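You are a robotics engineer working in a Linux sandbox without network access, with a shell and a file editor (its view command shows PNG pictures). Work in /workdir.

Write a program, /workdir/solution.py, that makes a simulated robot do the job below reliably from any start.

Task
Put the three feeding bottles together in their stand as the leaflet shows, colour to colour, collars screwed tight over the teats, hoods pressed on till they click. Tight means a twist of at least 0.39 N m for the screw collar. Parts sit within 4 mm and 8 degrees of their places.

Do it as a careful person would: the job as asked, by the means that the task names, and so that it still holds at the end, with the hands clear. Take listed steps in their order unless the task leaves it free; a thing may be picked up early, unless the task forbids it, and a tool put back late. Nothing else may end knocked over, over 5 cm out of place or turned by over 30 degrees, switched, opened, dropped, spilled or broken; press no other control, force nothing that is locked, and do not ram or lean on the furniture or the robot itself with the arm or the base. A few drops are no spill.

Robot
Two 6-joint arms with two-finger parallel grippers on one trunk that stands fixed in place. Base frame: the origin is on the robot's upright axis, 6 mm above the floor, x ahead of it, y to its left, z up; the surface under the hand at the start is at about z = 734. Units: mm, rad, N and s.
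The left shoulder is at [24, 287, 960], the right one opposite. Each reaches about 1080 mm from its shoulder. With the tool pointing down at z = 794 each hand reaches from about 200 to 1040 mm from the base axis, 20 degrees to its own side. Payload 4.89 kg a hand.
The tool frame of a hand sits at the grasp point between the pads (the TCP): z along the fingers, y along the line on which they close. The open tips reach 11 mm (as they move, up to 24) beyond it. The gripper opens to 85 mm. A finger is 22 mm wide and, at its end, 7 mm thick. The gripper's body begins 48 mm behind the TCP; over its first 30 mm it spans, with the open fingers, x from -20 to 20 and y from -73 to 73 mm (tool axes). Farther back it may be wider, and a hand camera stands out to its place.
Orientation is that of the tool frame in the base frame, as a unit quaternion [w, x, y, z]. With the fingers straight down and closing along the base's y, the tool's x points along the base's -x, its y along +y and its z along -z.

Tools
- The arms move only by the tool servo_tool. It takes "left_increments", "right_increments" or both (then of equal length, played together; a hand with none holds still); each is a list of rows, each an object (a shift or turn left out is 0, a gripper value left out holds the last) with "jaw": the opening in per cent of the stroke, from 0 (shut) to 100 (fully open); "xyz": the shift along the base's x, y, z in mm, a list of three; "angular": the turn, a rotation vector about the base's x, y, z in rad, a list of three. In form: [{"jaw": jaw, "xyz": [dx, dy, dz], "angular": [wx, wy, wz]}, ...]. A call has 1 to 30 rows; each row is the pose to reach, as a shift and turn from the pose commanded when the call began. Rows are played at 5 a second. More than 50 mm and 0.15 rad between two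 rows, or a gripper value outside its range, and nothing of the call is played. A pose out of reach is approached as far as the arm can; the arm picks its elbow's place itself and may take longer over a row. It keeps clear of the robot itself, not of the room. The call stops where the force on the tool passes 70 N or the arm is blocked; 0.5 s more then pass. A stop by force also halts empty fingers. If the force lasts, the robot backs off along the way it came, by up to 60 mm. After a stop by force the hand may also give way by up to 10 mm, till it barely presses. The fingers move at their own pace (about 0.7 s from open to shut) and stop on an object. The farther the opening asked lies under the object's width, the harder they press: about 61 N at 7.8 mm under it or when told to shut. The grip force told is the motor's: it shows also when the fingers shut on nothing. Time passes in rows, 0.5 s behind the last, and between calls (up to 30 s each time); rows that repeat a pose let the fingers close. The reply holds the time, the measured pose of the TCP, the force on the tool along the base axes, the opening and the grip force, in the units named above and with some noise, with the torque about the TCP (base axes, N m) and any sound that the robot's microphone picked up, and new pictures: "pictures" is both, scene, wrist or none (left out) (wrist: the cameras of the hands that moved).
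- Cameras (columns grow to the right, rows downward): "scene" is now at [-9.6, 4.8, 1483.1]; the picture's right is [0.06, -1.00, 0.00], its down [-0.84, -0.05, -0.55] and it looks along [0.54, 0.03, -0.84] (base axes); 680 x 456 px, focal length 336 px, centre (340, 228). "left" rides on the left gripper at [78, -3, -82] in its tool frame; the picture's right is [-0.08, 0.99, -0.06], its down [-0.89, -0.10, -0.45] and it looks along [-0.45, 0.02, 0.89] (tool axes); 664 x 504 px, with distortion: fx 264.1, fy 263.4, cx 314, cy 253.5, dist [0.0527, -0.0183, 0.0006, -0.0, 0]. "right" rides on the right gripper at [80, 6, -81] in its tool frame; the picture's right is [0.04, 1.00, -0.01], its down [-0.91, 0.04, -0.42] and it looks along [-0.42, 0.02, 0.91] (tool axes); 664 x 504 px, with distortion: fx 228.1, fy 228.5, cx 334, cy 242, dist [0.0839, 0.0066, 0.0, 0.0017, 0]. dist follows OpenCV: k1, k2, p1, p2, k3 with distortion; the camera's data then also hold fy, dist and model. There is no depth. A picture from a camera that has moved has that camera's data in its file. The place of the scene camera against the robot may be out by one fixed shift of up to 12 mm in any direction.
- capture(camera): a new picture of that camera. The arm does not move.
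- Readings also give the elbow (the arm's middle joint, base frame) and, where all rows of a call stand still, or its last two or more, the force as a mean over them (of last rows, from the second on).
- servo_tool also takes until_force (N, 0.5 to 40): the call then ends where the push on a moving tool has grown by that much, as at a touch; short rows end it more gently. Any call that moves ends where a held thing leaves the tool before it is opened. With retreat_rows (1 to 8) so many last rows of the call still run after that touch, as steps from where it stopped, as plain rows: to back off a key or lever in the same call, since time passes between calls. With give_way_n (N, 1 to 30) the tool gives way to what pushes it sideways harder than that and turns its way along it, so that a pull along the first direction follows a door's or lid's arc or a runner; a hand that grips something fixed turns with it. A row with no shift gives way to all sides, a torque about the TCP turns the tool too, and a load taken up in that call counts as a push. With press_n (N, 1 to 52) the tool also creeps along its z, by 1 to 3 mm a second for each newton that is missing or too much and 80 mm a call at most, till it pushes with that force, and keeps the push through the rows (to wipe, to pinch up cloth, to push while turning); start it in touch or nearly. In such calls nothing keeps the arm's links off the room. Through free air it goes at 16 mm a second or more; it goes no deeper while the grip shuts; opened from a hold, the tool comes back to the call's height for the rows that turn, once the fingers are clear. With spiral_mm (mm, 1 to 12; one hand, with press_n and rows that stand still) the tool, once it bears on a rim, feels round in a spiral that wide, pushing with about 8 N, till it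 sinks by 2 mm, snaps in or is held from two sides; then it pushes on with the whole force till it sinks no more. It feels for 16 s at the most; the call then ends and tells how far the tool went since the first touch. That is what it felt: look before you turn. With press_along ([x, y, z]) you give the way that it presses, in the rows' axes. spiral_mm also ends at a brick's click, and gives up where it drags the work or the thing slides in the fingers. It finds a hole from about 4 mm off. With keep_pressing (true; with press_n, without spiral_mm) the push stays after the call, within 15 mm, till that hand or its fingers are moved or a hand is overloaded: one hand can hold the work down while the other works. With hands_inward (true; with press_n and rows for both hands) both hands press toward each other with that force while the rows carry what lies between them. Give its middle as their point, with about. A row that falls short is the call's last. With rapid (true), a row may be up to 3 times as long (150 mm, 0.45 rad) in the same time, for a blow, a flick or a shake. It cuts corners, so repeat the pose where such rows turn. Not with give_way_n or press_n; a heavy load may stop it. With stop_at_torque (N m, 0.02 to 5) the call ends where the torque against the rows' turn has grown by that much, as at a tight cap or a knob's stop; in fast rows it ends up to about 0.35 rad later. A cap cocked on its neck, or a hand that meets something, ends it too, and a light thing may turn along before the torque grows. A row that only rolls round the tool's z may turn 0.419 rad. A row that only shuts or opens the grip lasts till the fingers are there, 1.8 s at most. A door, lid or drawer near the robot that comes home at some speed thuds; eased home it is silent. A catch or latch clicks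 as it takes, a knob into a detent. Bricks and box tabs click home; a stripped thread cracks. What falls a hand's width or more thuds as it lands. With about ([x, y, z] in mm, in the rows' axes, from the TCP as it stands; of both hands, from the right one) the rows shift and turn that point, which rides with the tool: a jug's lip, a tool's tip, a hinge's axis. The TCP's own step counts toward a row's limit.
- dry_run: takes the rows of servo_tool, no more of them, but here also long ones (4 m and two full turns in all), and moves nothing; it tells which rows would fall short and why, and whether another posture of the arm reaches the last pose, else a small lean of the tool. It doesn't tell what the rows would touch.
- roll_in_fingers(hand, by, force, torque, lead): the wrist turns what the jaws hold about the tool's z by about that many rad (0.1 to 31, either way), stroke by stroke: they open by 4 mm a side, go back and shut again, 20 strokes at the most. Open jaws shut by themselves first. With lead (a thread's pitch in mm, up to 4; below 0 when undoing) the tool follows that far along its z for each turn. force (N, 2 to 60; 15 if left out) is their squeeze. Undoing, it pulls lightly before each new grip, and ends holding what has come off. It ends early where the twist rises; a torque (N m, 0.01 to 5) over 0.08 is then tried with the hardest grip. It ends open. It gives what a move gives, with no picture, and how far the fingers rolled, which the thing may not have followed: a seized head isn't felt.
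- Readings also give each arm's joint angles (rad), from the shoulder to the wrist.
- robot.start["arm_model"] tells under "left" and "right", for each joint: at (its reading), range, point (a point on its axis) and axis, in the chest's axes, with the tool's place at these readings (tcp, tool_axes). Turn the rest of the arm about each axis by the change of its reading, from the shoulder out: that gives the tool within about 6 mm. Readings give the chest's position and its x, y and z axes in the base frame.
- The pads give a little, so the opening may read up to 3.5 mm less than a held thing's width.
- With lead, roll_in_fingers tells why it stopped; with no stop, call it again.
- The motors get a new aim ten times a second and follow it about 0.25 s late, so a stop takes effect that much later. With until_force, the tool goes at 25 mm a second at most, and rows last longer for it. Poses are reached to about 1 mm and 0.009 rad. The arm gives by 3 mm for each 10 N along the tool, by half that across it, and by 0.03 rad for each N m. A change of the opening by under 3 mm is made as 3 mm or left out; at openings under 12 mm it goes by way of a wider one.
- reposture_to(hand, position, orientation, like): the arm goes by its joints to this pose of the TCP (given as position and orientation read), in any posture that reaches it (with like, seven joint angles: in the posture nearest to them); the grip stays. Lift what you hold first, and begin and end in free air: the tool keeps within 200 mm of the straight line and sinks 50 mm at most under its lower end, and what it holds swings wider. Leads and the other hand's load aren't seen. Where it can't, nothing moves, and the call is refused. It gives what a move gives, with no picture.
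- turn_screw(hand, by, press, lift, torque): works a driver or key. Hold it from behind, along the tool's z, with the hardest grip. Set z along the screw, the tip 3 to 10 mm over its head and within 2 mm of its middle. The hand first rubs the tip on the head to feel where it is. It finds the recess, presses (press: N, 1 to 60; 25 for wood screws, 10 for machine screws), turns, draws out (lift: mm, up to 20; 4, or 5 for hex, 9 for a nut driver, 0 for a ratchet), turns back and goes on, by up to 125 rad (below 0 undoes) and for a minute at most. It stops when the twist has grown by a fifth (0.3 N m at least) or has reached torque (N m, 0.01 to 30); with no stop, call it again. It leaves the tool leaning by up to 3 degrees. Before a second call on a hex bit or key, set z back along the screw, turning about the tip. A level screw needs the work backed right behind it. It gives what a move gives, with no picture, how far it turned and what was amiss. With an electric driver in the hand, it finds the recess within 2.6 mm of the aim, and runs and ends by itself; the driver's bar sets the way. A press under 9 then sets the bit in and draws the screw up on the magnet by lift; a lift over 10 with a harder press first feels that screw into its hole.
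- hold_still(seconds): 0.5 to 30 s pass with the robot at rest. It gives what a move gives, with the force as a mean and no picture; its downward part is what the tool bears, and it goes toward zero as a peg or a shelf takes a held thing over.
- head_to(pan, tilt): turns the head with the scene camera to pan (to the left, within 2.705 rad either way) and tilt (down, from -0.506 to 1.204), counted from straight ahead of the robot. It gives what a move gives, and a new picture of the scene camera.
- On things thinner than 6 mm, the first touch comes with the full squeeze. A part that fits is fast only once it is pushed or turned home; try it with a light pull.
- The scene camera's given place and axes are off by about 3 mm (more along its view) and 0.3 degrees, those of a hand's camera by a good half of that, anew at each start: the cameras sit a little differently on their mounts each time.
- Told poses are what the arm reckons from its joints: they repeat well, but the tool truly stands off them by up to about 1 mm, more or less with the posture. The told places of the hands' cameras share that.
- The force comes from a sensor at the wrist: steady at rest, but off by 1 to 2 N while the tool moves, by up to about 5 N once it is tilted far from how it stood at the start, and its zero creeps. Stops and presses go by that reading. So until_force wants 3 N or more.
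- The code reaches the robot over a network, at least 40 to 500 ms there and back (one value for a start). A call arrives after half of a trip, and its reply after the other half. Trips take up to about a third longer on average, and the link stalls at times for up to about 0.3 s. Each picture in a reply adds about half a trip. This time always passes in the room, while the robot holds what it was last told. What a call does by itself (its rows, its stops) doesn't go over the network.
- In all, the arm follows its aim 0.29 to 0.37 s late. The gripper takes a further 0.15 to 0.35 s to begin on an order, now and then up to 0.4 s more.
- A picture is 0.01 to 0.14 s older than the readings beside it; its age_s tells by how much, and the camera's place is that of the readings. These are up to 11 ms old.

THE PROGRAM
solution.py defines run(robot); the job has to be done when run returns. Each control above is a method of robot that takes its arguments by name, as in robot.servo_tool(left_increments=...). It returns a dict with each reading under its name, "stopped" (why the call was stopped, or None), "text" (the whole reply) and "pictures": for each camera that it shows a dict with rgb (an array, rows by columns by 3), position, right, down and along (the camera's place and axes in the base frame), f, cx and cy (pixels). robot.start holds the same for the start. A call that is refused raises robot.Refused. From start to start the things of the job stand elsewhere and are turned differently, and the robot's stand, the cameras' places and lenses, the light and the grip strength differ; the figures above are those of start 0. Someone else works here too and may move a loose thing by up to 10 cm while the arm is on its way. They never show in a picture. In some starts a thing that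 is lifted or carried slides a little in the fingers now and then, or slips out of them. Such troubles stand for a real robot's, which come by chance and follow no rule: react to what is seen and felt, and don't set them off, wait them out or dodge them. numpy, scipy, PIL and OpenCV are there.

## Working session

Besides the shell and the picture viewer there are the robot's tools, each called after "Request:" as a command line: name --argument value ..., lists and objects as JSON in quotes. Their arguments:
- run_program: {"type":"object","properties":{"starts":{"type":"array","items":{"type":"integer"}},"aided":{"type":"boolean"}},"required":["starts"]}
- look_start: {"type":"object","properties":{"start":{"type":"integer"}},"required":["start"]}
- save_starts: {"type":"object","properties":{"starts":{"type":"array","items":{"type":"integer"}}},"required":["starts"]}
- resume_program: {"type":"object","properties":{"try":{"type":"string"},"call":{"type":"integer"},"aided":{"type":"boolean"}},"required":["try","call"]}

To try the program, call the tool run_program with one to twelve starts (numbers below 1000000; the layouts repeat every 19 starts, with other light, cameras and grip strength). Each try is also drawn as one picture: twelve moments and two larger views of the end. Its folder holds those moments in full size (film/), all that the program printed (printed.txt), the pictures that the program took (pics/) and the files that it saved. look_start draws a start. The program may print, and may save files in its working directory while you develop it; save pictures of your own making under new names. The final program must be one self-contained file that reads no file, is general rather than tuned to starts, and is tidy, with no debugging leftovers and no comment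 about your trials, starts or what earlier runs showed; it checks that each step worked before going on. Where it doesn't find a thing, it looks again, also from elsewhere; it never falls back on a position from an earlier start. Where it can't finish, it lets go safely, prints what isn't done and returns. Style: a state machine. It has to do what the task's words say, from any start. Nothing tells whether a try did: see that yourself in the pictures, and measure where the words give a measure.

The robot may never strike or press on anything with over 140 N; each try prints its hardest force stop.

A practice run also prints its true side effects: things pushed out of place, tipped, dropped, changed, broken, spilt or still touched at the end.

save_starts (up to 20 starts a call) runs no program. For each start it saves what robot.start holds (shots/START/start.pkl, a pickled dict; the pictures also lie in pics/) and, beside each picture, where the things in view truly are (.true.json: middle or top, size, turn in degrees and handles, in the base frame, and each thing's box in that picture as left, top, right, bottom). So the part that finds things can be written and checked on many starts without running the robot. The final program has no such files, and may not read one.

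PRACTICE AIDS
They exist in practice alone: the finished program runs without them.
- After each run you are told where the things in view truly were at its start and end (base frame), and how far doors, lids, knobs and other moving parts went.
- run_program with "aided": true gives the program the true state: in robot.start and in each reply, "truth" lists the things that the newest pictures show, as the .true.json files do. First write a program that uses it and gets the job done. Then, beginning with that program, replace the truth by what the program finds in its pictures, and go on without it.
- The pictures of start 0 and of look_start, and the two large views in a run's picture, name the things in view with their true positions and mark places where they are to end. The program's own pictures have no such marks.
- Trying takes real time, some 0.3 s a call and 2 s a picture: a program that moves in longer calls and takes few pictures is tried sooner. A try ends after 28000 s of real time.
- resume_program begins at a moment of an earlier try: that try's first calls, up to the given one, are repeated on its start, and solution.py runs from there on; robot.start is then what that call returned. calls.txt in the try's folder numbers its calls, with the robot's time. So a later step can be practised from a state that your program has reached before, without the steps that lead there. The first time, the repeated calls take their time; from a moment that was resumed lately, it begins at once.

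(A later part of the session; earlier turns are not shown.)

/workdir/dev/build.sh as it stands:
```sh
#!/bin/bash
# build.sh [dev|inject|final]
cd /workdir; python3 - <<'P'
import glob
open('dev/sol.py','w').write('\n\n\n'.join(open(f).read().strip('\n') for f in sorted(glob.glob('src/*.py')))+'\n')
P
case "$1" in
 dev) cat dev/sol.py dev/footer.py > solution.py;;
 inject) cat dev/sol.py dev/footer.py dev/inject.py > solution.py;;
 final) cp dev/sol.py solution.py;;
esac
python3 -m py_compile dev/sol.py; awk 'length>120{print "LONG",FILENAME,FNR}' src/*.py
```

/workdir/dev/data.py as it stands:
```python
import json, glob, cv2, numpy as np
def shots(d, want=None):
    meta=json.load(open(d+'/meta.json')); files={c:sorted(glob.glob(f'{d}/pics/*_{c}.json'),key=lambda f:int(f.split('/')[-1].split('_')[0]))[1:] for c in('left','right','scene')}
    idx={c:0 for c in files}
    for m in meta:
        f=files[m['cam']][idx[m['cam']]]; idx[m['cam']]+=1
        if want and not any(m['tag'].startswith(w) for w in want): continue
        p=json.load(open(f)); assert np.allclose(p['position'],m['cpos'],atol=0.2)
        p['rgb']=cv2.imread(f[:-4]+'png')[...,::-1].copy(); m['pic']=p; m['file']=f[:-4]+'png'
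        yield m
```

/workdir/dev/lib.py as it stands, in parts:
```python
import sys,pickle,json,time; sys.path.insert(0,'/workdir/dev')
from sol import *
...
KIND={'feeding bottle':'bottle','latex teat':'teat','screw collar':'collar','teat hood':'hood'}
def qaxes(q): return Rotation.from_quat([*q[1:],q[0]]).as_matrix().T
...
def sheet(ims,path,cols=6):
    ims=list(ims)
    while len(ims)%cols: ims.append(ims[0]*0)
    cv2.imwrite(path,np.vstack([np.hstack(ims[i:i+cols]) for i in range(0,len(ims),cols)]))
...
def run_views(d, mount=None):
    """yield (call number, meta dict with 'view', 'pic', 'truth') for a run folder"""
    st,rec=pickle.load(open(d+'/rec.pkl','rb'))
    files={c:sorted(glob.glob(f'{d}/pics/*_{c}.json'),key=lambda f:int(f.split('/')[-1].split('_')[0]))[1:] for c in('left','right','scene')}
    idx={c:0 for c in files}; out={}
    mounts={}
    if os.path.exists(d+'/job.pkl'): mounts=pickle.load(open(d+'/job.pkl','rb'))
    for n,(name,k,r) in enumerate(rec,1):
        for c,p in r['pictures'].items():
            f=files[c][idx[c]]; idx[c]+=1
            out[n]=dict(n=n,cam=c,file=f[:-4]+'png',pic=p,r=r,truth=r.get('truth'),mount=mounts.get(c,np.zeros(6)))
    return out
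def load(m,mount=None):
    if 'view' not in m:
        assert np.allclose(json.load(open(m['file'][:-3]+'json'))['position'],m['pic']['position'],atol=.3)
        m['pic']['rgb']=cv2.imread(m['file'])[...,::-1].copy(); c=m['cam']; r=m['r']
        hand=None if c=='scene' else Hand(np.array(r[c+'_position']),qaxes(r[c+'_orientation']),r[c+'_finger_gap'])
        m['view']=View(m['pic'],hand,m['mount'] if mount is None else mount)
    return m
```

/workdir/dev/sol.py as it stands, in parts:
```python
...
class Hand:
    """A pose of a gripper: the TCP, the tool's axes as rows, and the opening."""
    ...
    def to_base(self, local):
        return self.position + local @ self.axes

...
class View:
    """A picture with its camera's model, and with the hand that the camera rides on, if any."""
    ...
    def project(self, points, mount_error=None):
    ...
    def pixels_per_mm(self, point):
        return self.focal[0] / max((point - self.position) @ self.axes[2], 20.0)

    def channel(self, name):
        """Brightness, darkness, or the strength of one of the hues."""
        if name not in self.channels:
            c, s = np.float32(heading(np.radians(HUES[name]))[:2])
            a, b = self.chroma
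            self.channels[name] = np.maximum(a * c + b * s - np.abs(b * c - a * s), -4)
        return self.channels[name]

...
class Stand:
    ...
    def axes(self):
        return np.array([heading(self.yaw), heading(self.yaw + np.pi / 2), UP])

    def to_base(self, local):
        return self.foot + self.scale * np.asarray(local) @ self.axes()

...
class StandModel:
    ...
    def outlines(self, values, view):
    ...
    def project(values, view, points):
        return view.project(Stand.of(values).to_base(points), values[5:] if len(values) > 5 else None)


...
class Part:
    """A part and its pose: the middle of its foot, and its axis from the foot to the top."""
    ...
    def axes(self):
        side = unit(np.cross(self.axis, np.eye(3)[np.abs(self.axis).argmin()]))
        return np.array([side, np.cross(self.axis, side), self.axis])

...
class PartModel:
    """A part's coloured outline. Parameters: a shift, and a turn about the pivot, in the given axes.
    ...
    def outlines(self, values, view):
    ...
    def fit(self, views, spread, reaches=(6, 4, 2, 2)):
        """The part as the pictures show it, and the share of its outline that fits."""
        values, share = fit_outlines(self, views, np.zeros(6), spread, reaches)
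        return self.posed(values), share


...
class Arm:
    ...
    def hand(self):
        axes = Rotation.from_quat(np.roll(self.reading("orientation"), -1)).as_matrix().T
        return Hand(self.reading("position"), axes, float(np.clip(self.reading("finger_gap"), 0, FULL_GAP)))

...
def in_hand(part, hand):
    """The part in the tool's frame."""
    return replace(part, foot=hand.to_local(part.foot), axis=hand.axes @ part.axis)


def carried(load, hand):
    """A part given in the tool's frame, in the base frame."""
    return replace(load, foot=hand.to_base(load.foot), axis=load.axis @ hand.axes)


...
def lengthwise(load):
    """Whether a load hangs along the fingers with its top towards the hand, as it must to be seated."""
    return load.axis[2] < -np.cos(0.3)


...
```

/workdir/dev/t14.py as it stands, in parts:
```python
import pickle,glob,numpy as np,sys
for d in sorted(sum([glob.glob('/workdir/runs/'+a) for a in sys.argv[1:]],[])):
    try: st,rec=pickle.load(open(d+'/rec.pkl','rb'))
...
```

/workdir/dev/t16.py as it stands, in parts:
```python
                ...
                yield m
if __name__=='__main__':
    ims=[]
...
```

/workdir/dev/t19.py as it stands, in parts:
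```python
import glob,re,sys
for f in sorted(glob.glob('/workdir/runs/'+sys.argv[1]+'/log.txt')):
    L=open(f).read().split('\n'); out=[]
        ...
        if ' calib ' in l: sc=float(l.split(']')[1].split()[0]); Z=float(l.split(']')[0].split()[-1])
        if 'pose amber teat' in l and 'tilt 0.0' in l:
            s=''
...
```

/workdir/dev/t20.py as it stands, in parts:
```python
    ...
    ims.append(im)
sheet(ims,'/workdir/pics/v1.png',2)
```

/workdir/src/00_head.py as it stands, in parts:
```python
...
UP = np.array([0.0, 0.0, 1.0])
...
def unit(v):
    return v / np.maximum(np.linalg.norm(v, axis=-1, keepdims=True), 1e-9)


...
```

```bash
cd /workdir && grep -c "spiral_mm" runs/01[5-9]*/log.txt runs/02*/log.txt | tr '\n' ' ' | sed 's#runs/##g; s#/log.txt##g'; echo; grep -h -B1 -A1 "spiral_mm" runs/01[6-9]*/log.txt runs/020*/log.txt | sed "s/Tz.*j7//" | cut -c1-200 | head -60; for f in runs/021*/log.txt; do grep -v '    \. ' $f | awk -v F=$f '/== SEAT/{k=$5; b=""} k=="collar"&&/locate amber|inhand|lowered|locate .* collar/{b=b" | "substr($0,index($0,$3))} k=="collar"&&/locate .* collar|SETBACK/{print substr(F,15,3), b; k=""}' ; done | sed 's/locate//g; s/tilt 0.0//g; s/array//; s/  */ /g' | cut -c1-230 | grep "lowered True \[[^]]* [34]\.[0-9 ]\]"
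```

```text
015_start0:0 015_start11:1 015_start15:109 015_start16:0 015_start2:1 015_start8:0 016_start1:0 016_start3:1 016_start4:0 016_start5:0 017_start10:0 017_start12:0 017_start6:1 017_start9:0 018_start10:0 018_start13:1 018_start14:1 018_start17:0 018_start18:3 018_start57:1 019_start13:0 020_start1:0 020_start18:1 020_start26:2 020_start9:2 021_start205:1 021_start232:0 021_start249:1 021_start271:0 021_start292:0 021_start304:0 021_start326:0 021_start348:0 021_start369:2 021_start391:0 
317 t725    . l 13  {'until_force': 4.0} [500.2 -57.  881.1] F [-0.5  1.4  1.9]  -0.117 TOUCH
318 t742    . l 3  {'press_n': 9, 'spiral_mm': 3} [499.6 -55.4 878.8] F [-0.5 -0.6  9.8]  -0.106 the left tool went since the first touch: [-0.6, 1.4, -2.0]
318 t742 lowered True [-0.1  1.3  1.1] 
--
828 t1938    . l 13  {'until_force': 4.0} [ 439.1 -262.2  868.5] F [ 1.2 -1.8  2.1]  -0.243 TOUCH
829 t1956    . l 3  {'press_n': 9, 'spiral_mm': 3} [ 440.1 -263.3  867.5] F [ 1.5 -2.   8.6]  -0.26 the left tool went since the first touch: [0.7, -0.9, -0.6]
830 t1958    . l 6  {'press_n': 25} [ 440.4 -265.5  866. ] F [ 1.9 -2.8 25.3]  -0.244
--
241 t495    . r 13  {'until_force': 4.0} [583.  -88.5 857.5] F [0.  0.4 1.2]  -0.62 TOUCH
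242 t513    . r 3  {'press_n': 9, 'spiral_mm': 3} [582.2 -89.2 852.3] F [ 3.3 -1.5  8.2]  -0.62 the right tool went since the first touch: [-1.1, -0.4, -4.8]
242 t513 lowered True [-0.7 -0.6 -1. ] 
--
92 t235    . l 21  {'until_force': 4.0} [470.8  11.  862.8] F [0.  0.2 0.2]  -0.517 TOUCH
93 t252    . l 3  {'press_n': 9, 'spiral_mm': 3} [470.    9.9 863.1] F [2.1 2.3 6. ]  -0.508 the left tool went since the first touch: [-0.9, -1.1, 0.1]
93 t252 lowered True [-0.4 -1.3  3.5] 
--
205 t449    . r 13  {'until_force': 4.0} [440.5  32.9 858.8] F [-1.  -0.4  0.2]  -0.204 TOUCH
206 t466    . r 3  {'press_n': 9, 'spiral_mm': 3} [440.   30.6 855.3] F [2.  2.6 6.7]  -0.216 the right tool went since the first touch: [-0.4, -2.3, -3.1]
206 t466 lowered True [-0.4 -2.2  0.5] 
--
225 t500    . r 13  {'until_force': 4.0} [ 453.4 -152.2  859.5] F [-0.3  0.6  0.4]  -0.487 TOUCH
226 t518    . r 3  {'press_n': 9, 'spiral_mm': 3} [ 454.  -149.4  857.1] F [-3.  -2.2  9.8]  -0.463 the right tool went since the first touch: [0.3, 2.3, 0.3]
226 t518 lowered True [0.7 2.4 1.4] 
--
445 t1113    . r 13  {'until_force': 4.0} [440.9  34.2 874.8] F [-0.6 -0.3  0.6]  0.197 TOUCH
446 t1131    . r 3  {'press_n': 9, 'spiral_mm': 3} [439.6  35.5 872.3] F [ 1.  -2.5 10.1]  0.209 the right tool went since the first touch: [-1.4, 1.2, -0.2]
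447 t1133    . r 6  {'press_n': 25} [439.6  36.3 871.8] F [ 0.  -3.7 23.2]  0.202
--
224 t494    . r 13  {'until_force': 4.0} [627.8  -4.  860.2] F [-1.3 -0.2  0.7]  0.173 TOUCH
225 t512    . r 3  {'press_n': 9, 'spiral_mm': 3} [629.   -5.4 856.4] F [-1.8  3.2  5.9]  0.145 the right tool went since the first touch: [1.5, -1.5, -3.8]
225 t512 lowered True [ 1.7 -2.1  0.6] 
--
714 t1636    . l 13  {'until_force': 4.0} [443.7 -60.1 873.5] F [0.4 0.  0.3]  -0.045 TOUCH
715 t1654    . l 3  {'press_n': 9, 'spiral_mm': 3} [442.3 -58.4 870.1] F [ 2.6 -2.1  7.9]  -0.028 the left tool went since the first touch: [-1.0, 1.5, -0.6]
716 t1656    . l 6  {'press_n': 25} [443.  -58.9 869.8] F [ 0.7 -0.5 23.5]  -0.044
--
485 t1061    . l 13  {'until_force': 4.0} [468.3  -7.4 872.3] F [-0.1 -0.7  1.4]  0.021 TOUCH
486 t1078    . l 3  {'press_n': 9, 'spiral_mm': 3} [468.8  -8.8 867.4] F [-1.8  1.2  9.3]  0.058 the left tool went since the first touch: [0.3, -1.0, -4.3]
486 t1078 lowered True [ 0.6 -1.3 -0.7] 
--
541 t1197    . l 13  {'until_force': 4.0} [443.8  84.8 872.3] F [ 0.8 -0.6  0.1]  -0.112 TOUCH
542 t1214    . l 3  {'press_n': 9, 'spiral_mm': 3} [442.6  85.8 868.7] F [ 3.8 -3.2  8.5]  -0.113 the left tool went since the first touch: [-1.3, 1.2, 0.3]
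542 t1214 lowered True [-1.9  0.5  0. ] 
--
347 t831    . l 13  {'until_force': 4.0} [653.9 -73.9 876.5] F [-0.4  0.3  0.2]  -0.04 TOUCH
348 t849    . l 3  {'press_n': 9, 'spiral_mm': 3} [651.9 -74.4 876.9] F [2.7 2.6 9.7]  -0.012 the left tool went since the first touch: [-2.1, -0.4, 0.4]
348 t849 lowered False [-1.6 -3.1  7.9] 
--
405 t975    . r 13  {'until_force': 4.0} [610.2 109.8 873.1] F [0.6 0.8 0.7]  -0.421 TOUCH
406 t993    . r 3  {'press_n': 9, 'spiral_mm': 3} [611.9 111.3 865.6] F [-3.7 -0.8  8.2]  -0.415 the right tool went since the first touch: [1.5, 1.5, 0.0]
406 t993 lowered True [ 0.5  2.3 -0.6] 
205 | amber teat [373.6 -79.3 844.1] shift [-0.3 2.8 0. ] 1.0 | inhand (([-0.1, 0. , -0.4]), 'pitch -0.3', '', '0.98') | lowered True [0.2 0.6 4.2] 
232 | amber teat [ 634.3 -224.1 854.1] shift [0.7 0.4 0. ] 1.0 | inhand (([ 0.3, 0.2, -0.7]), 'pitch 0.6', '', '0.71') | lowered True [-0.5 0.2 4.4] | green collar [ 633.2 -224.2 843.9] shift [-1.1 -0.1 0. ] 1.0
249 | amber teat [751.5 -63.6 847.3] shift [-0.1 0.5 0. ] 1.0 | inhand (([ 1.1, 0.2, -0.1]), 'pitch -0.3', '', '0.88') | lowered True [ 1.1 -0.5 4.1] | pink collar [751.7 -64.1 837.6] shift [ 0.3 -0.5 0. ] 0.97
292 | amber teat [428.7 174. 868.5] shift [ 0.1 -0.7 0. ] 1.0 | inhand (([ 0.4, -0.2, -0.1]), 'pitch 0.0', '', '0.92') | lowered True [0.7 0.5 4.1] | pink collar [428.7 174.5 857.6] shift [0. 0.6 0. ] 0.97
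304 | amber teat [443.6 20.8 854.4] shift [1. 1.6 0. ] 1.0 | inhand (([-0.3, 0.5, -0. ]), 'pitch 0.3', '', '0.77') | lowered True [-0.1 -0. 3.3] | green collar [443.4 20.3 843.9] shift [-0.1 -0.6 0. ] 1.0
348 | amber teat [ 438.5 -261.1 848.1] shift [0.1 0.1 0. ] 1.0 | inhand (([ 0.7, -0.1, -0.7]), 'pitch 0.4', '', '0.88') | lowered True [-0.2 0.2 4.2] | green collar [ 438. -260.8 838.2] shift [-0.4 0.3 0. ] 0.97
348 | amber teat [ 468.7 -178.3 848.1] shift [0.9 1.3 0. ] 1.0 | inhand (([ 0.8, -0.3, -0.6]), 'pitch 0.3', '', '0.87') | lowered True [-0.3 -0.1 3.9] | blue collar [ 468.6 -178.5 838.2] shift [-0.1 -0.3 0. ] 0.97
348 | amber teat [498.5 -96.9 848.1] shift [1.2 0.9 0. ] 1.0 | inhand (([ 0.7, -0. , -0.1]), 'pitch 0.3', '', '0.98') | lowered True [0. 0.1 3.8] | pink collar [498.5 -97. 838.2] shift [ 0. -0. 0.] 1.0
369 | amber teat [ 671.7 -114.8 859.8] shift [0.6 1.9 0. ] 0.98 | inhand (([ 0.5, 0.4, -0.3]), 'pitch -0.0', '', '0.81') | lowered True [-0.3 -0.1 4. ] | green collar [ 672.6 -115.6 849.8] shift [ 0.9 -0.7 0. ] 1.0
```

```bash
cd /workdir && grep -v '    \. ' runs/021_start205/log.txt | awk '$1<267' | grep -A6 "SEAT teat pink" | cut -c1-140; cat > dev/v2.py <<'P'
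import sys; sys.path.insert(0,'/workdir/dev')
from lib import *
# v2.py run x y z half calls... : zoom on a base point (or 'tcp')
d='/workdir/runs/'+sys.argv[1]; V=run_views(d); half=float(sys.argv[5]); ims=[]
for n in sys.argv[6:]:
    m=load(V[int(n)]); v=m['view']
    p=v.hand.to_base(np.array([0,0,float(sys.argv[4])])) if sys.argv[2]=='tcp' else np.array(sys.argv[2:5],float)
    c=v.project(p); size=400; k=size/2/(half*v.pixels_per_mm(p))
    im=cv2.warpAffine(m['pic']['rgb'],np.array([[k,0,size/2-k*c[0]],[0,k,size/2-k*c[1]]]),(size,size),flags=cv2.INTER_CUBIC)[...,::-1].copy()
    cv2.putText(im,n,(5,20),0,0.7,(0,255,255),2); ims.append(im)
sheet(ims,'/workdir/pics/v1.png',min(len(ims),3))
P
python3 dev/v2.py 021_start205 374 -79 835 45 267 270 275
```

```text
210 t489 == SEAT teat pink right
212 t493 stand [383.5   0.8 734.4] 0.93
212 t493 locate pink bottle [372.4 -80.  784. ] tilt 0.0  shift [-1.4  2.1  0. ] 0.94
212 t493 inhand (array([ 0.8,  0.3, -0.7]), 'pitch -0.2', '', '0.91')
215 t497 slid False 0.91 
216 t499 lowered True [0.3 0.6 0.6] 
220 t504 stand [383.4   0.6 734.4] 0.93
```

View /workdir/pics/v1.png

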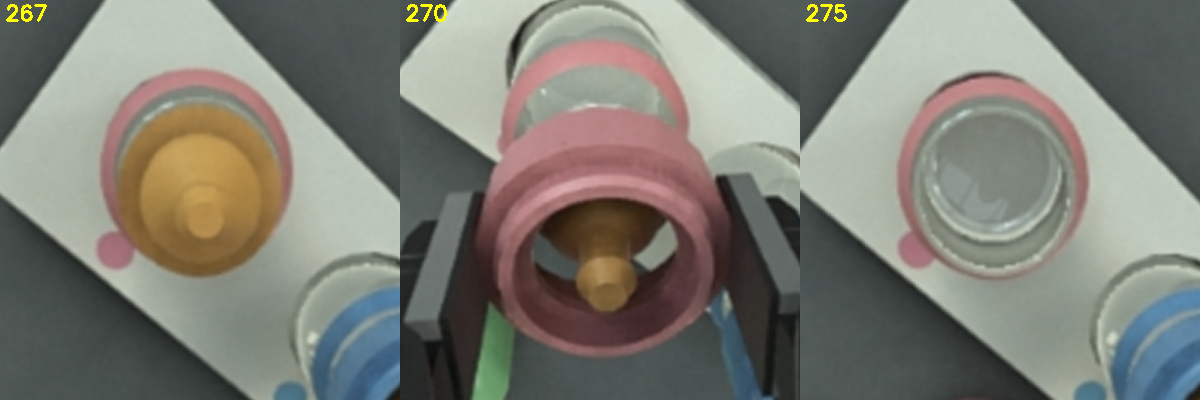

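```bash
cd /workdir && sed -n 268,274p runs/021_start205/calls.txt | cut -c1-160; cat > solution.py <<'P'
import numpy as np
def show(tag, r):
    print(tag, r['right_position'], r['right_contact_force'], r['right_finger_gap'], [l for l in r['text'].split('\n') if 'heard' in l])
    for t in r.get('truth') or []:
        if np.hypot(t['centre'][0]-374, t['centre'][1]+79) < 40: print('   ', t['name'], t['centre'], t['tilt'], t['foot_top_z'])
def run(robot):
    still = [{"xyz": [0, 0, 0]}]
    show('at touch', robot.servo_tool(right_increments=still, pictures='both'))
    show('opened', robot.servo_tool(right_increments=[{"jaw": 74.3}], pictures='both'))
    show('later', robot.servo_tool(right_increments=still, pictures='both'))
P
```

```text
268 589.3 s servo_tool
269 592.0 s servo_tool
270 593.0 s servo_tool
271 595.2 s servo_tool
272 596.5 s servo_tool
273 597.9 s servo_tool
274 599.3 s servo_tool
```

Request:
resume_program --try "021_start205" --call 271 --aided true

```text
start 205: the program ran to its end; ended at 599 s after 3 calls; force stops 0; side effects: none; picture: runs/022_start205/film.png
truly, at the start (base frame, mm): bottle stand middle [383.0, 0.0, 747.0], turned 86.0 degrees; feeding bottle middle [627.0, 105.0, 778.0], turned 105.0 degrees; latex teat middle [500.0, -465.0, 756.0], turned 80.0 degrees; feeding bottle middle [449.0, 244.0, 778.0], turned 162.0 degrees; latex teat middle [540.0, 76.0, 756.0], turned 111.0 degrees; feeding bottle middle [438.0, 406.0, 778.0], turned 30.0 degrees; latex teat middle [691.0, -291.0, 756.0], turned 43.0 degrees; screw collar middle [428.0, -313.0, 745.0], turned 126.0 degrees; teat hood middle [367.0, 304.0, 756.0], turned 170.0 degrees; screw collar middle [549.0, -163.0, 745.0], turned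 -122.0 degrees; teat hood middle [521.0, 286.0, 756.0], turned -47.0 degrees; screw collar middle [541.0, -367.0, 745.0], turned 38.0 degrees; teat hood middle [519.0, -42.0, 756.0], turned -155.0 degrees; bottle leaflet middle [807.0, 74.0, 875.0], turned -82.0 degrees
truly, at the end (base frame, mm): bottle stand middle [383.0, 0.0, 747.0], turned 86.0 degrees; feeding bottle middle [373.0, -81.0, 784.0], turned 71.0 degrees; latex teat middle [374.0, -80.0, 844.0], turned 144.0 degrees; feeding bottle middle [379.0, 1.0, 784.0], turned 129.0 degrees; latex teat middle [383.0, 84.0, 844.0], turned 97.0 degrees; feeding bottle middle [383.0, 84.0, 784.0], turned -17.0 degrees; latex teat middle [379.0, 1.0, 844.0], turned 84.0 degrees; screw collar middle [373.0, -81.0, 833.0], turned 173.0 degrees; teat hood middle [367.0, 304.0, 756.0], turned 170.0 degrees; screw collar middle [379.0, 1.0, 833.0], turned -95.0 degrees; teat hood middle [521.0, 286.0, 756.0], turned -47.0 degrees; screw collar middle [383.0, 84.0, 834.0], turned 95.0 degrees; teat hood middle [519.0, -42.0, 756.0], turned -155.0 degrees
at touch [374.2, -78.4, 851.1] [-0.4, -1.1, 1.1] 49.2 []
    feeding bottle [372.0, -80.0, 784.0] 0 [740.0, 828.0]
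    latex teat [373.0, -80.0, 844.0] 0 [822.0, 865.0]
    screw collar [374.0, -79.0, 838.0] 0 [828.0, 849.0]
opened [374.2, -78.4, 851.1] [-0.3, -1.0, 1.3] 63.2 []
    feeding bottle [373.0, -81.0, 784.0] 0 [740.0, 828.0]
    latex teat [374.0, -80.0, 844.0] 0 [822.0, 865.0]
    screw collar [373.0, -81.0, 833.0] 0 [823.0, 844.0]
later [374.3, -78.4, 851.1] [-0.2, -1.1, 1.5] 63.2 []
    feeding bottle [373.0, -81.0, 784.0] 0 [740.0, 828.0]
    latex teat [374.0, -80.0, 844.0] 0 [822.0, 865.0]
    screw collar [373.0, -81.0, 833.0] 0 [823.0, 844.0]
```

```bash
cd /workdir && bash dev/build.sh dev && cat > dev/ih.py <<'P'
"""in-hand dataset from run logs"""
from lib import *
import re
def nums(s): return [float(x) for x in re.findall(r'-?\d+\.?\d*(?:e-?\d+)?',s)]
def cases(pattern='/workdir/runs/0[12]*_start*'):
    for d in sorted(glob.glob(pattern)):
        if d.split('/')[-1]<'015' or not os.path.exists(d+'/job.pkl'): continue
        V=run_views(d); load0=None; scale=None; seen=set()
        for l in open(d+'/log.txt'):
            w=l.split()
            if len(w)<4: continue
            if w[2]=='calib': scale=float(re.search(r'\] (\d\.\d{3}) ',l).group(1))
            elif w[2]=='pose' and w[3]!='None': col,kind=w[3],w[4]
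            elif w[2]=='gripped':
                v=nums(l[l.index('['):]); load0=Part(kind,col,scale,np.array(v[:3]),unit(np.array(v[3:6]))); g=int(w[0]); k=0
            elif w[2] in('inhand','slid') and load0 is not None and int(w[0]) in V:
                k+=1
                if k<=4: yield dict(run=d.split('/')[-1],n=int(w[0]),what=w[2],load=load0,m=V[int(w[0])],grip=g)
def true_slide(c):
    m=c['m']; T=[t for t in m['truth'] or [] if KIND.get(t['name'])==c['load'].kind]
    if not T: return None
    r=m['r']; h=m['cam']; hand=Hand(np.array(r[h+'_position']),qaxes(r[h+'_orientation']),r[h+'_finger_gap'])
    p=carried(c['load'],hand); t=min(T,key=lambda t:np.linalg.norm(t['centre']-p.middle))
    if np.linalg.norm(t['centre']-p.middle)>30: return None
    return hand.axes@(t['centre']-p.middle), t['tilt']
if __name__=='__main__':
    n=Counter()
    for c in cases():
        s=true_slide(c)
        if s is None: continue
        if c['what']=='inhand': n[c['load'].kind]+=1
        if np.linalg.norm(s[0])>2.6 or s[1]>2: print(c['run'],c['n'],c['what'],c['load'].kind,c['load'].axis,np.round(s[0],1),s[1])
    print(n)
P
python3 dev/ih.py | awk '!($1=="015_start15" && $2>200)' | head -70
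```

```text
016_start1 760 slid hood [ 0. -0. -1.] [-0.3  0.8  0.2] 3
016_start1 871 inhand hood [ 0. -0. -1.] [-1.2  1.2 -1.7] 5
016_start3 297 inhand teat [-0.2   0.   -0.98] [-0.8 -0.1  1.5] 14
016_start3 316 slid teat [ 0.  0. -1.] [ 0.  -0.2  0.3] 13
016_start3 616 inhand hood [ 0. -0. -1.] [-1.  -0.1  0.1] 8
016_start3 619 slid hood [ 0. -0. -1.] [-0.2  0.4 -0.5] 3
016_start3 621 inhand hood [ 0. -0. -1.] [-0.   0.4  0. ] 7
016_start3 624 slid hood [ 0. -0. -1.] [-0.4  0.1  0.2] 3
016_start4 407 slid teat [ 0.  0. -1.] [-0.9 -0.1  2.5] 0
016_start4 813 slid hood [ 0. -0. -1.] [-0.4 -0.2  0.7] 4
016_start5 346 inhand collar [-0. -0. -1.] [ 0.9 -0.2 -7.1] 1
016_start5 349 slid collar [-0. -0. -1.] [ 0.8 -0.5 -7.4] 0
017_start12 627 slid hood [ 0.  0. -1.] [0.1 0.3 0.7] 5
017_start6 827 slid hood [-0.  0. -1.] [-0.3 -0.1 -1.1] 9
017_start6 889 inhand hood [ 0.  0. -1.] [-0.7 -0.3 -1.3] 8
017_start6 892 slid hood [ 0.  0. -1.] [ 0.1 -0.6 -1.3] 9
017_start6 894 inhand hood [ 0.  0. -1.] [-0.9 -0.5 -1.4] 8
017_start6 897 slid hood [ 0.  0. -1.] [-0.3 -0.2 -1.5] 9
018_start14 88 inhand bottle [ 0.  0. -1.] [-0.1 -0.4 11.5] 1
018_start14 91 slid bottle [ 0.  0. -1.] [-0.3 -0.3 11.9] 1
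018_start14 110 inhand teat [-0. -0. -1.] [ 0.2 -3.8 -0. ] 0
018_start14 113 slid teat [-0. -0. -1.] [ 0.2 -4.2 -0.6] 0
018_start18 221 inhand collar [ 0.2  -0.   -0.98] [-1.1 -0.4  0.5] 10
018_start57 220 inhand collar [ 0.2   0.   -0.98] [-0.  -0.6 -0.8] 10
020_start1 186 inhand teat [ 0.2  -0.   -0.98] [ 0.8  0.5 -0.1] 12
020_start1 243 inhand teat [ 0.2  -0.   -0.98] [ 0.5  0.9 -0.2] 12
020_start1 275 inhand collar [-0.2  -0.   -0.98] [-0.6  1.2 -0.3] 13
020_start1 693 inhand hood [ 0.2   0.   -0.98] [ 0.3  0.2 -0. ] 12
020_start18 150 inhand bottle [-0. -0. -1.] [-0.5  0.3  6.7] 0
020_start18 153 slid bottle [-0. -0. -1.] [-0.5 -0.2  6.5] 1
020_start18 184 inhand teat [ 0.2  -0.   -0.98] [ 0.5 -0.1  0.7] 12
020_start18 278 inhand teat [ 0. -0. -1.] [-0.4 -0.1  4.5] 0
020_start18 281 slid teat [ 0. -0. -1.] [-0.7  0.3  4.8] 0
020_start18 379 inhand collar [ 0.2   0.   -0.98] [-0.6 -0.2 -0.1] 13
020_start26 64 inhand bottle [ 0.2   0.   -0.98] [1.1 0.5 1.3] 13
020_start26 155 inhand teat [ 0.2  -0.   -0.98] [1.2 0.5 1.3] 13
020_start9 188 inhand teat [ 0.2  -0.   -0.98] [ 0.4  0.1 -0.3] 13
020_start9 343 inhand collar [-0.  0. -1.] [ 0.2 -0.3  3.2] 0
020_start9 346 slid collar [-0.  0. -1.] [0.9 0.2 3.1] 1
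020_start9 351 inhand collar [-0.  0. -1.] [0.5 0.2 2.8] 1
020_start9 354 slid collar [-0.  0. -1.] [-0.   0.2  2.9] 0
020_start9 714 inhand hood [ 0.2   0.   -0.98] [ 1.  -0.2  0.6] 13
Counter({'bottle': 57, 'teat': 56, 'hood': 56, 'collar': 53})
```

```bash
cd /workdir/dev && cat > t30.py <<'P'
from ih import *
C=[c for c in cases() if c['load'].kind in('teat','hood') and c['run']>='018' and lengthwise(c['load']) and not(c['run']=='021_start271' and c['n']>460)]
out=[]
for c in C:
    m=load(c['m']); s=true_slide(c)
    out.append(dict(run=c['run'],n=c['n'],what=c['what'],load=c['load'],pic=m['pic'],hand=m['view'].hand,mount=m['mount'],slide=None if s is None else s[0])); del m['view']
pickle.dump(out,open('../keep/ih.pkl','wb')); print(Counter((o['load'].kind,o['slide'] is None) for o in out))
P
python3 t30.py; cat > t31.py <<'P'
from lib import *
D=pickle.load(open('../keep/ih.pkl','rb'))
def im_of(o,v,parts,size=300,chan=None):
    p=carried(o['load'],v.hand); c=v.project(p.middle); k=size/2/(36*v.pixels_per_mm(p.middle))
    src=o['pic']['rgb'] if chan is None else np.repeat(np.uint8(np.clip(chan,0,255))[...,None],3,2)
    im=cv2.warpAffine(src,np.array([[k,0,size/2-k*c[0]],[0,k,size/2-k*c[1]]]),(size,size),flags=cv2.INTER_CUBIC)[...,::-1].copy()
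    sq=min(v.hand.gap/(29.2*p.scale),1.0) if p.kind=='teat' else 1
    for q,col in parts:
        M=PartModel(carried(q,v.hand),v.hand.axes,v.hand.to_base(12*UP),sq)
        for x in M.project(np.zeros(6),v,M.outlines(np.zeros(6),v)[0].points): cv2.circle(im,tuple(np.int32(16*((x-c)*k+size/2))),14,col,-1,cv2.LINE_AA,4)
    cv2.putText(im,f"{o['run'][9:]} {o['n']}",(3,14),0,.45,(0,255,255),1); return im
if __name__=='__main__':
    ims=[]
    T=[o for o in D if o['load'].kind=='teat']
    pick=[o for o in T if o['run']=='021_start391'][:2]+[o for o in T if o['run']=='021_start326'][4:5]+[o for o in T if o['run']=='018_start14'][:1]+[o for o in T if o['run']=='021_start304'][:1]+[o for o in T if o['run']=='021_start292'][4:5]
    for o in pick:
        v=View(o['pic'],o['hand'],o['mount']); ims+=[im_of(o,v,[(o['load'],(0,255,0))]),im_of(o,v,[],chan=3*v.channel('amber'))]
    sheet(ims,'../pics/v1.png',4)
P
python3 t31.py
```

```text
Counter({('hood', False): 60, ('teat', True): 60, ('teat', False): 59, ('hood', True): 44})
```

View /workdir/pics/v1.png

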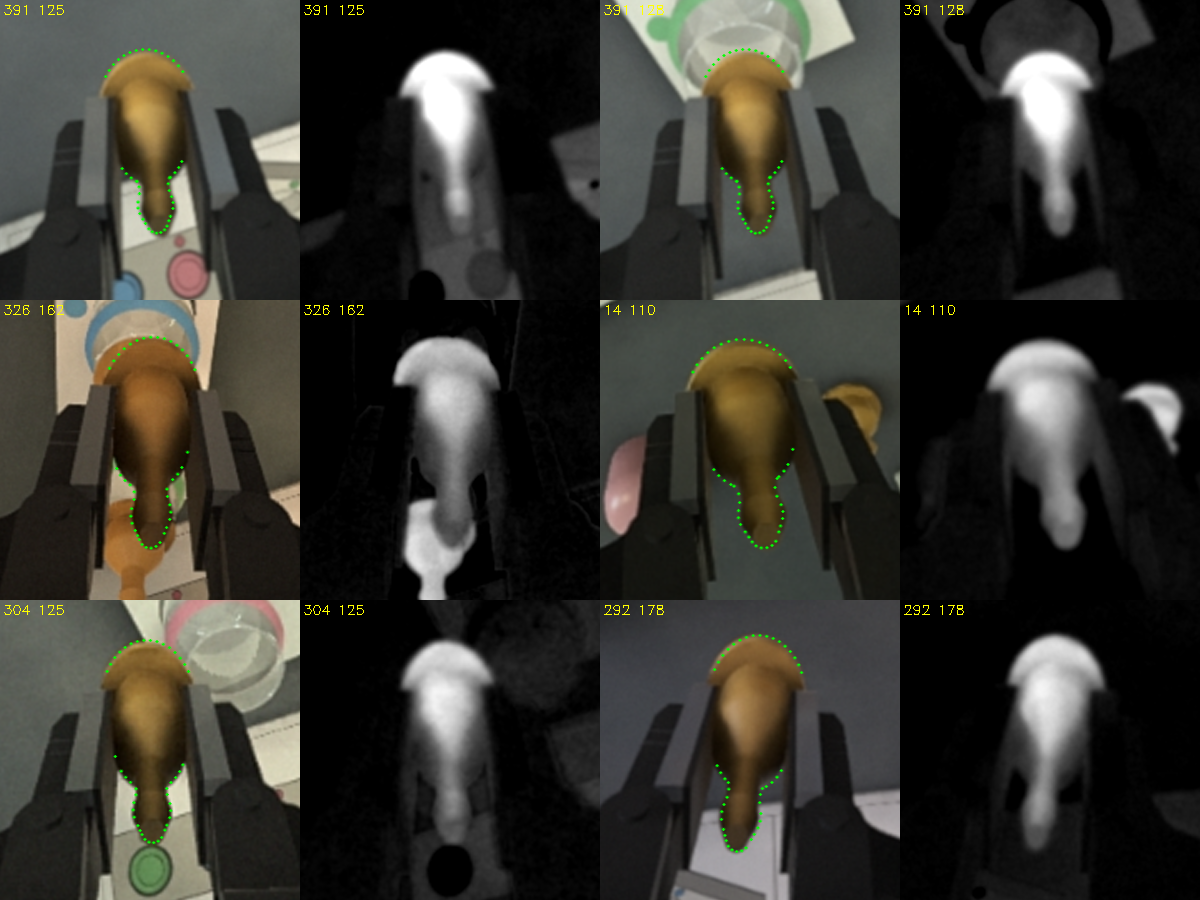

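```bash
cd /workdir/dev && cat > t32.py <<'P'
from lib import *
from multiprocessing import Pool
D=pickle.load(open('../keep/ih.pkl','rb'))
def fit1(load,view,shift,spread,reaches=(8,5,3,2,2)):
    hand=view.hand
    sq=min(hand.gap/(29.2*load.scale),1.0) if load.kind=='teat' else 1.0
    g=carried(replace(load,foot=load.foot+shift),hand)
    p,s=PartModel(g,hand.axes,hand.to_base(12*UP),sq).fit([view],spread,reaches)
    return s,in_hand(p,hand)
def one(o):
    v=View(o['pic'],o['hand'],o['mount']); true=o['load']
    if o['slide'] is not None and abs(o['slide'][2])>2.6: true=replace(true,foot=true.foot+[0,0,o['slide'][2]])
    R={}
    for off in ((0,0),(0,5),(0,-5),(0,11),(0,-9),(5,0),(-5,0)):
        b=replace(true,foot=true.foot-np.array([off[0],0,off[1]]))
        r={}
        for name,ax,spread in(('z',2,[0,1,4,0,0,0]),('x',0,[4,1,0,0,0,0])):
            F=[fit1(b,v,k*np.eye(3)[ax],spread) for k in(0,-6,6)]
            r[name]=[(s,p.foot-true.foot) for s,p in F]
        R[off]=r
    return R
if __name__=='__main__':
    cv2.setNumThreads(1)
    with Pool(2) as p: R=p.map(one,D)
    pickle.dump(R,open('../keep/ihR.pkl','wb'))
P
time OMP_NUM_THREADS=1 OPENBLAS_NUM_THREADS=1 python3 t32.py; cat > t33.py <<'P'
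from lib import *
D=pickle.load(open('../keep/ih.pkl','rb')); R=pickle.load(open('../keep/ihR.pkl','rb'))
for kind in('teat','hood'):
    for off in R[0]:
        E=[];S=[];DS=[];EX=[]
        for o,r in zip(D,R):
            if o['load'].kind!=kind: continue
            best=lambda F:max([(s+.05*(i==0),e) for i,(s,e) in enumerate(F)],key=first)
            s,e=best(r[off]['z']); sx,ex=best(r[off]['x']); E.append(e); S.append(s); DS.append(sx-s); EX.append(ex)
        E=np.array(E);EX=np.array(EX)
        print(kind,off,'z err q',np.quantile(E[:,2],[0,.05,.5,.95,1]),'y',np.quantile(E[:,1],[0,1]),'share',np.quantile(S,[0,.05,.5]),'x-z share',np.quantile(DS,[0,.05,.5,.95,1]),'xerr',np.quantile(EX[:,0],[0,.5,1]))
P
python3 t33.py
```

```text
teat (0, 0) z err q [-1.76 -0.94 -0.24  0.68  1.33] y [-0.49  0.74] share [0.52 0.77 0.95] x-z share [-0.06 -0.04  0.    0.04  0.08] xerr [-1.3  -0.19  1.13]
teat (0, 5) z err q [-1.78 -0.96 -0.26  0.61  1.29] y [-0.49  0.74] share [0.52 0.78 0.94] x-z share [-0.53 -0.48 -0.27 -0.14 -0.11] xerr [1.65 4.   5.58]
teat (0, -5) z err q [-1.75 -0.92 -0.21  0.73  1.36] y [-0.49  0.74] share [0.52 0.76 0.96] x-z share [-0.61 -0.49 -0.29 -0.04  0.02] xerr [-6.27 -3.15 -1.77]
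teat (0, 11) z err q [-1.8  -0.97 -0.27  0.59  1.29] y [-0.49  0.74] share [0.47 0.74 0.93] x-z share [-0.62 -0.6  -0.49 -0.33 -0.12] xerr [4.17 5.45 6.72]
teat (0, -9) z err q [-1.74 -0.9  -0.18  0.79  1.37] y [-0.49  0.74] share [0.47 0.77 0.95] x-z share [-0.58 -0.48 -0.36 -0.16  0.08] xerr [-6.89 -4.5  -2.72]
teat (5, 0) z err q [ 3.45  3.77  5.95  9.11 10.03] y [-1.56  0.82] share [0.32 0.47 0.6 ] x-z share [-0.02  0.15  0.33  0.5   0.57] xerr [-1.35 -0.21  1.11]
teat (-5, 0) z err q [-9.61 -5.72 -4.85 -3.9  -1.64] y [-0.86  0.71] share [0.17 0.43 0.64] x-z share [0.15 0.19 0.32 0.47 0.57] xerr [-1.31 -0.17  1.15]
hood (0, 0) z err q [-2.96 -1.29  0.21  2.25 12.4 ] y [-0.42  0.84] share [0.43 0.46 0.63] x-z share [-0.14 -0.1  -0.    0.06  0.08] xerr [-1.56  0.14  1.87]
hood (0, 5) z err q [-3.99 -1.34  0.13  1.81  2.65] y [-0.41  0.66] share [0.38 0.45 0.63] x-z share [-0.41 -0.37 -0.2  -0.07  0.09] xerr [-0.61  2.39  6.19]
hood (0, -5) z err q [-2.91 -1.01  0.4   5.38 18.65] y [-0.41  0.83] share [0.39 0.46 0.63] x-z share [-0.34 -0.32 -0.12 -0.    0.1 ] xerr [-3.83 -1.77  4.16]
hood (0, 11) z err q [-8.85 -2.71 -0.11  1.72  2.17] y [-0.41  0.65] share [0.33 0.39 0.61] x-z share [-0.6  -0.5  -0.29 -0.08  0.01] xerr [-0.56  1.59  5.88]
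hood (0, -9) z err q [-2.94 -0.82  0.71 13.03 17.52] y [-0.41  0.89] share [0.38 0.45 0.63] x-z share [-0.5  -0.39 -0.17  0.01  0.03] xerr [-5.66 -0.96  4.94]
hood (5, 0) z err q [-4.47  1.79  3.6   9.43 11.2 ] y [-2.42  2.16] share [0.15 0.2  0.33] x-z share [-0.01  0.09  0.29  0.55  0.59] xerr [-1.6   0.08  1.65]
hood (-5, 0) z err q [-9.3  -5.76 -4.08  7.16  9.  ] y [-2.15  2.4 ] share [0.11 0.18 0.35] x-z share [-0.06  0.01  0.27  0.58  0.63] xerr [-1.59  0.24  2.13]
real	0m53.031s
user	1m43.381s
sys	0m0.481s
```

```bash
cd /workdir/dev && cat > t34.py <<'P'
from t31 import *
R=pickle.load(open('../keep/ihR.pkl','rb')); ims=[]
for o,r in zip(D,R):
    if o['load'].kind!='hood': continue
    bad=[]
    for off in list(r)[:5]:
        s,e=max([(s+.05*(i==0),e) for i,(s,e) in enumerate(r[off]['z'])],key=first)
        if abs(e[2])>3: bad.append((off,round(s,2),round(e[2],1))); ee=e
    if bad:
        print(o['run'],o['n'],o['what'],round(r[0,0]['z'][0][0],2),[(a[1],float(b),float(c)) for a,b,c in bad])
        if len(ims)<12:
            v=View(o['pic'],o['hand'],o['mount']); ims+=[im_of(o,v,[(o['load'],(0,255,255)),(replace(o['load'],foot=o['load'].foot+ee),(0,0,255))]),im_of(o,v,[],chan=4*v.channel(o['load'].colour))]
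sheet(ims,'../pics/v1.png',4)
P
python3 t34.py
```

```text
018_start10 417 slid 0.51 [(-9, 0.63, 17.5)]
018_start10 437 slid 0.49 [(-9, 0.56, 17.0)]
018_start13 437 slid 0.57 [(-9, 0.54, 8.6)]
018_start13 478 slid 0.51 [(-5, 0.52, 4.0)]
018_start14 431 slid 0.49 [(-5, 0.49, 3.3)]
018_start14 451 slid 0.45 [(-9, 0.48, 10.7)]
018_start14 485 slid 0.44 [(-9, 0.53, 17.1)]
018_start17 675 slid 0.52 [(11, 0.36, -6.7)]
018_start18 444 slid 0.43 [(-9, 0.47, 10.0)]
018_start18 465 slid 0.53 [(-9, 0.54, 3.4)]
018_start57 449 slid 0.54 [(-9, 0.55, 9.0)]
020_start18 713 slid 0.52 [(-9, 0.51, 7.2)]
020_start18 789 slid 0.51 [(-9, 0.42, 7.4)]
020_start26 827 slid 0.42 [(-5, 0.41, 6.7), (-9, 0.46, 6.6)]
021_start232 489 slid 0.43 [(-5, 0.45, 5.4), (-9, 0.45, 6.1)]
021_start292 446 slid 0.51 [(11, 0.39, -8.6)]
021_start304 510 slid 0.53 [(-5, 0.57, 14.4), (-9, 0.68, 13.9)]
021_start326 437 slid 0.45 [(-9, 0.49, 11.2)]
021_start326 455 slid 0.4 [(-5, 0.55, 13.3), (-9, 0.57, 13.1)]
021_start326 473 slid 0.34 [(0, 0.45, 12.4), (-5, 0.5, 11.8), (-9, 0.46, 12.3)]
021_start348 509 slid 0.52 [(0, 0.58, 5.9), (-5, 0.66, 3.7), (-9, 0.67, 7.8)]
021_start369 444 slid 0.41 [(-5, 0.5, 18.7), (11, 0.37, -8.9), (-9, 0.54, 15.5)]
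021_start369 464 slid 0.41 [(-9, 0.5, 8.7)]
021_start369 481 inhand 0.71 [(5, 0.79, -3.0), (11, 0.78, -3.1)]
021_start369 484 slid 0.58 [(0, 0.63, 5.5), (5, 0.65, -4.0), (-5, 0.6, 5.0), (11, 0.65, -4.0), (-9, 0.67, 5.6)]
```

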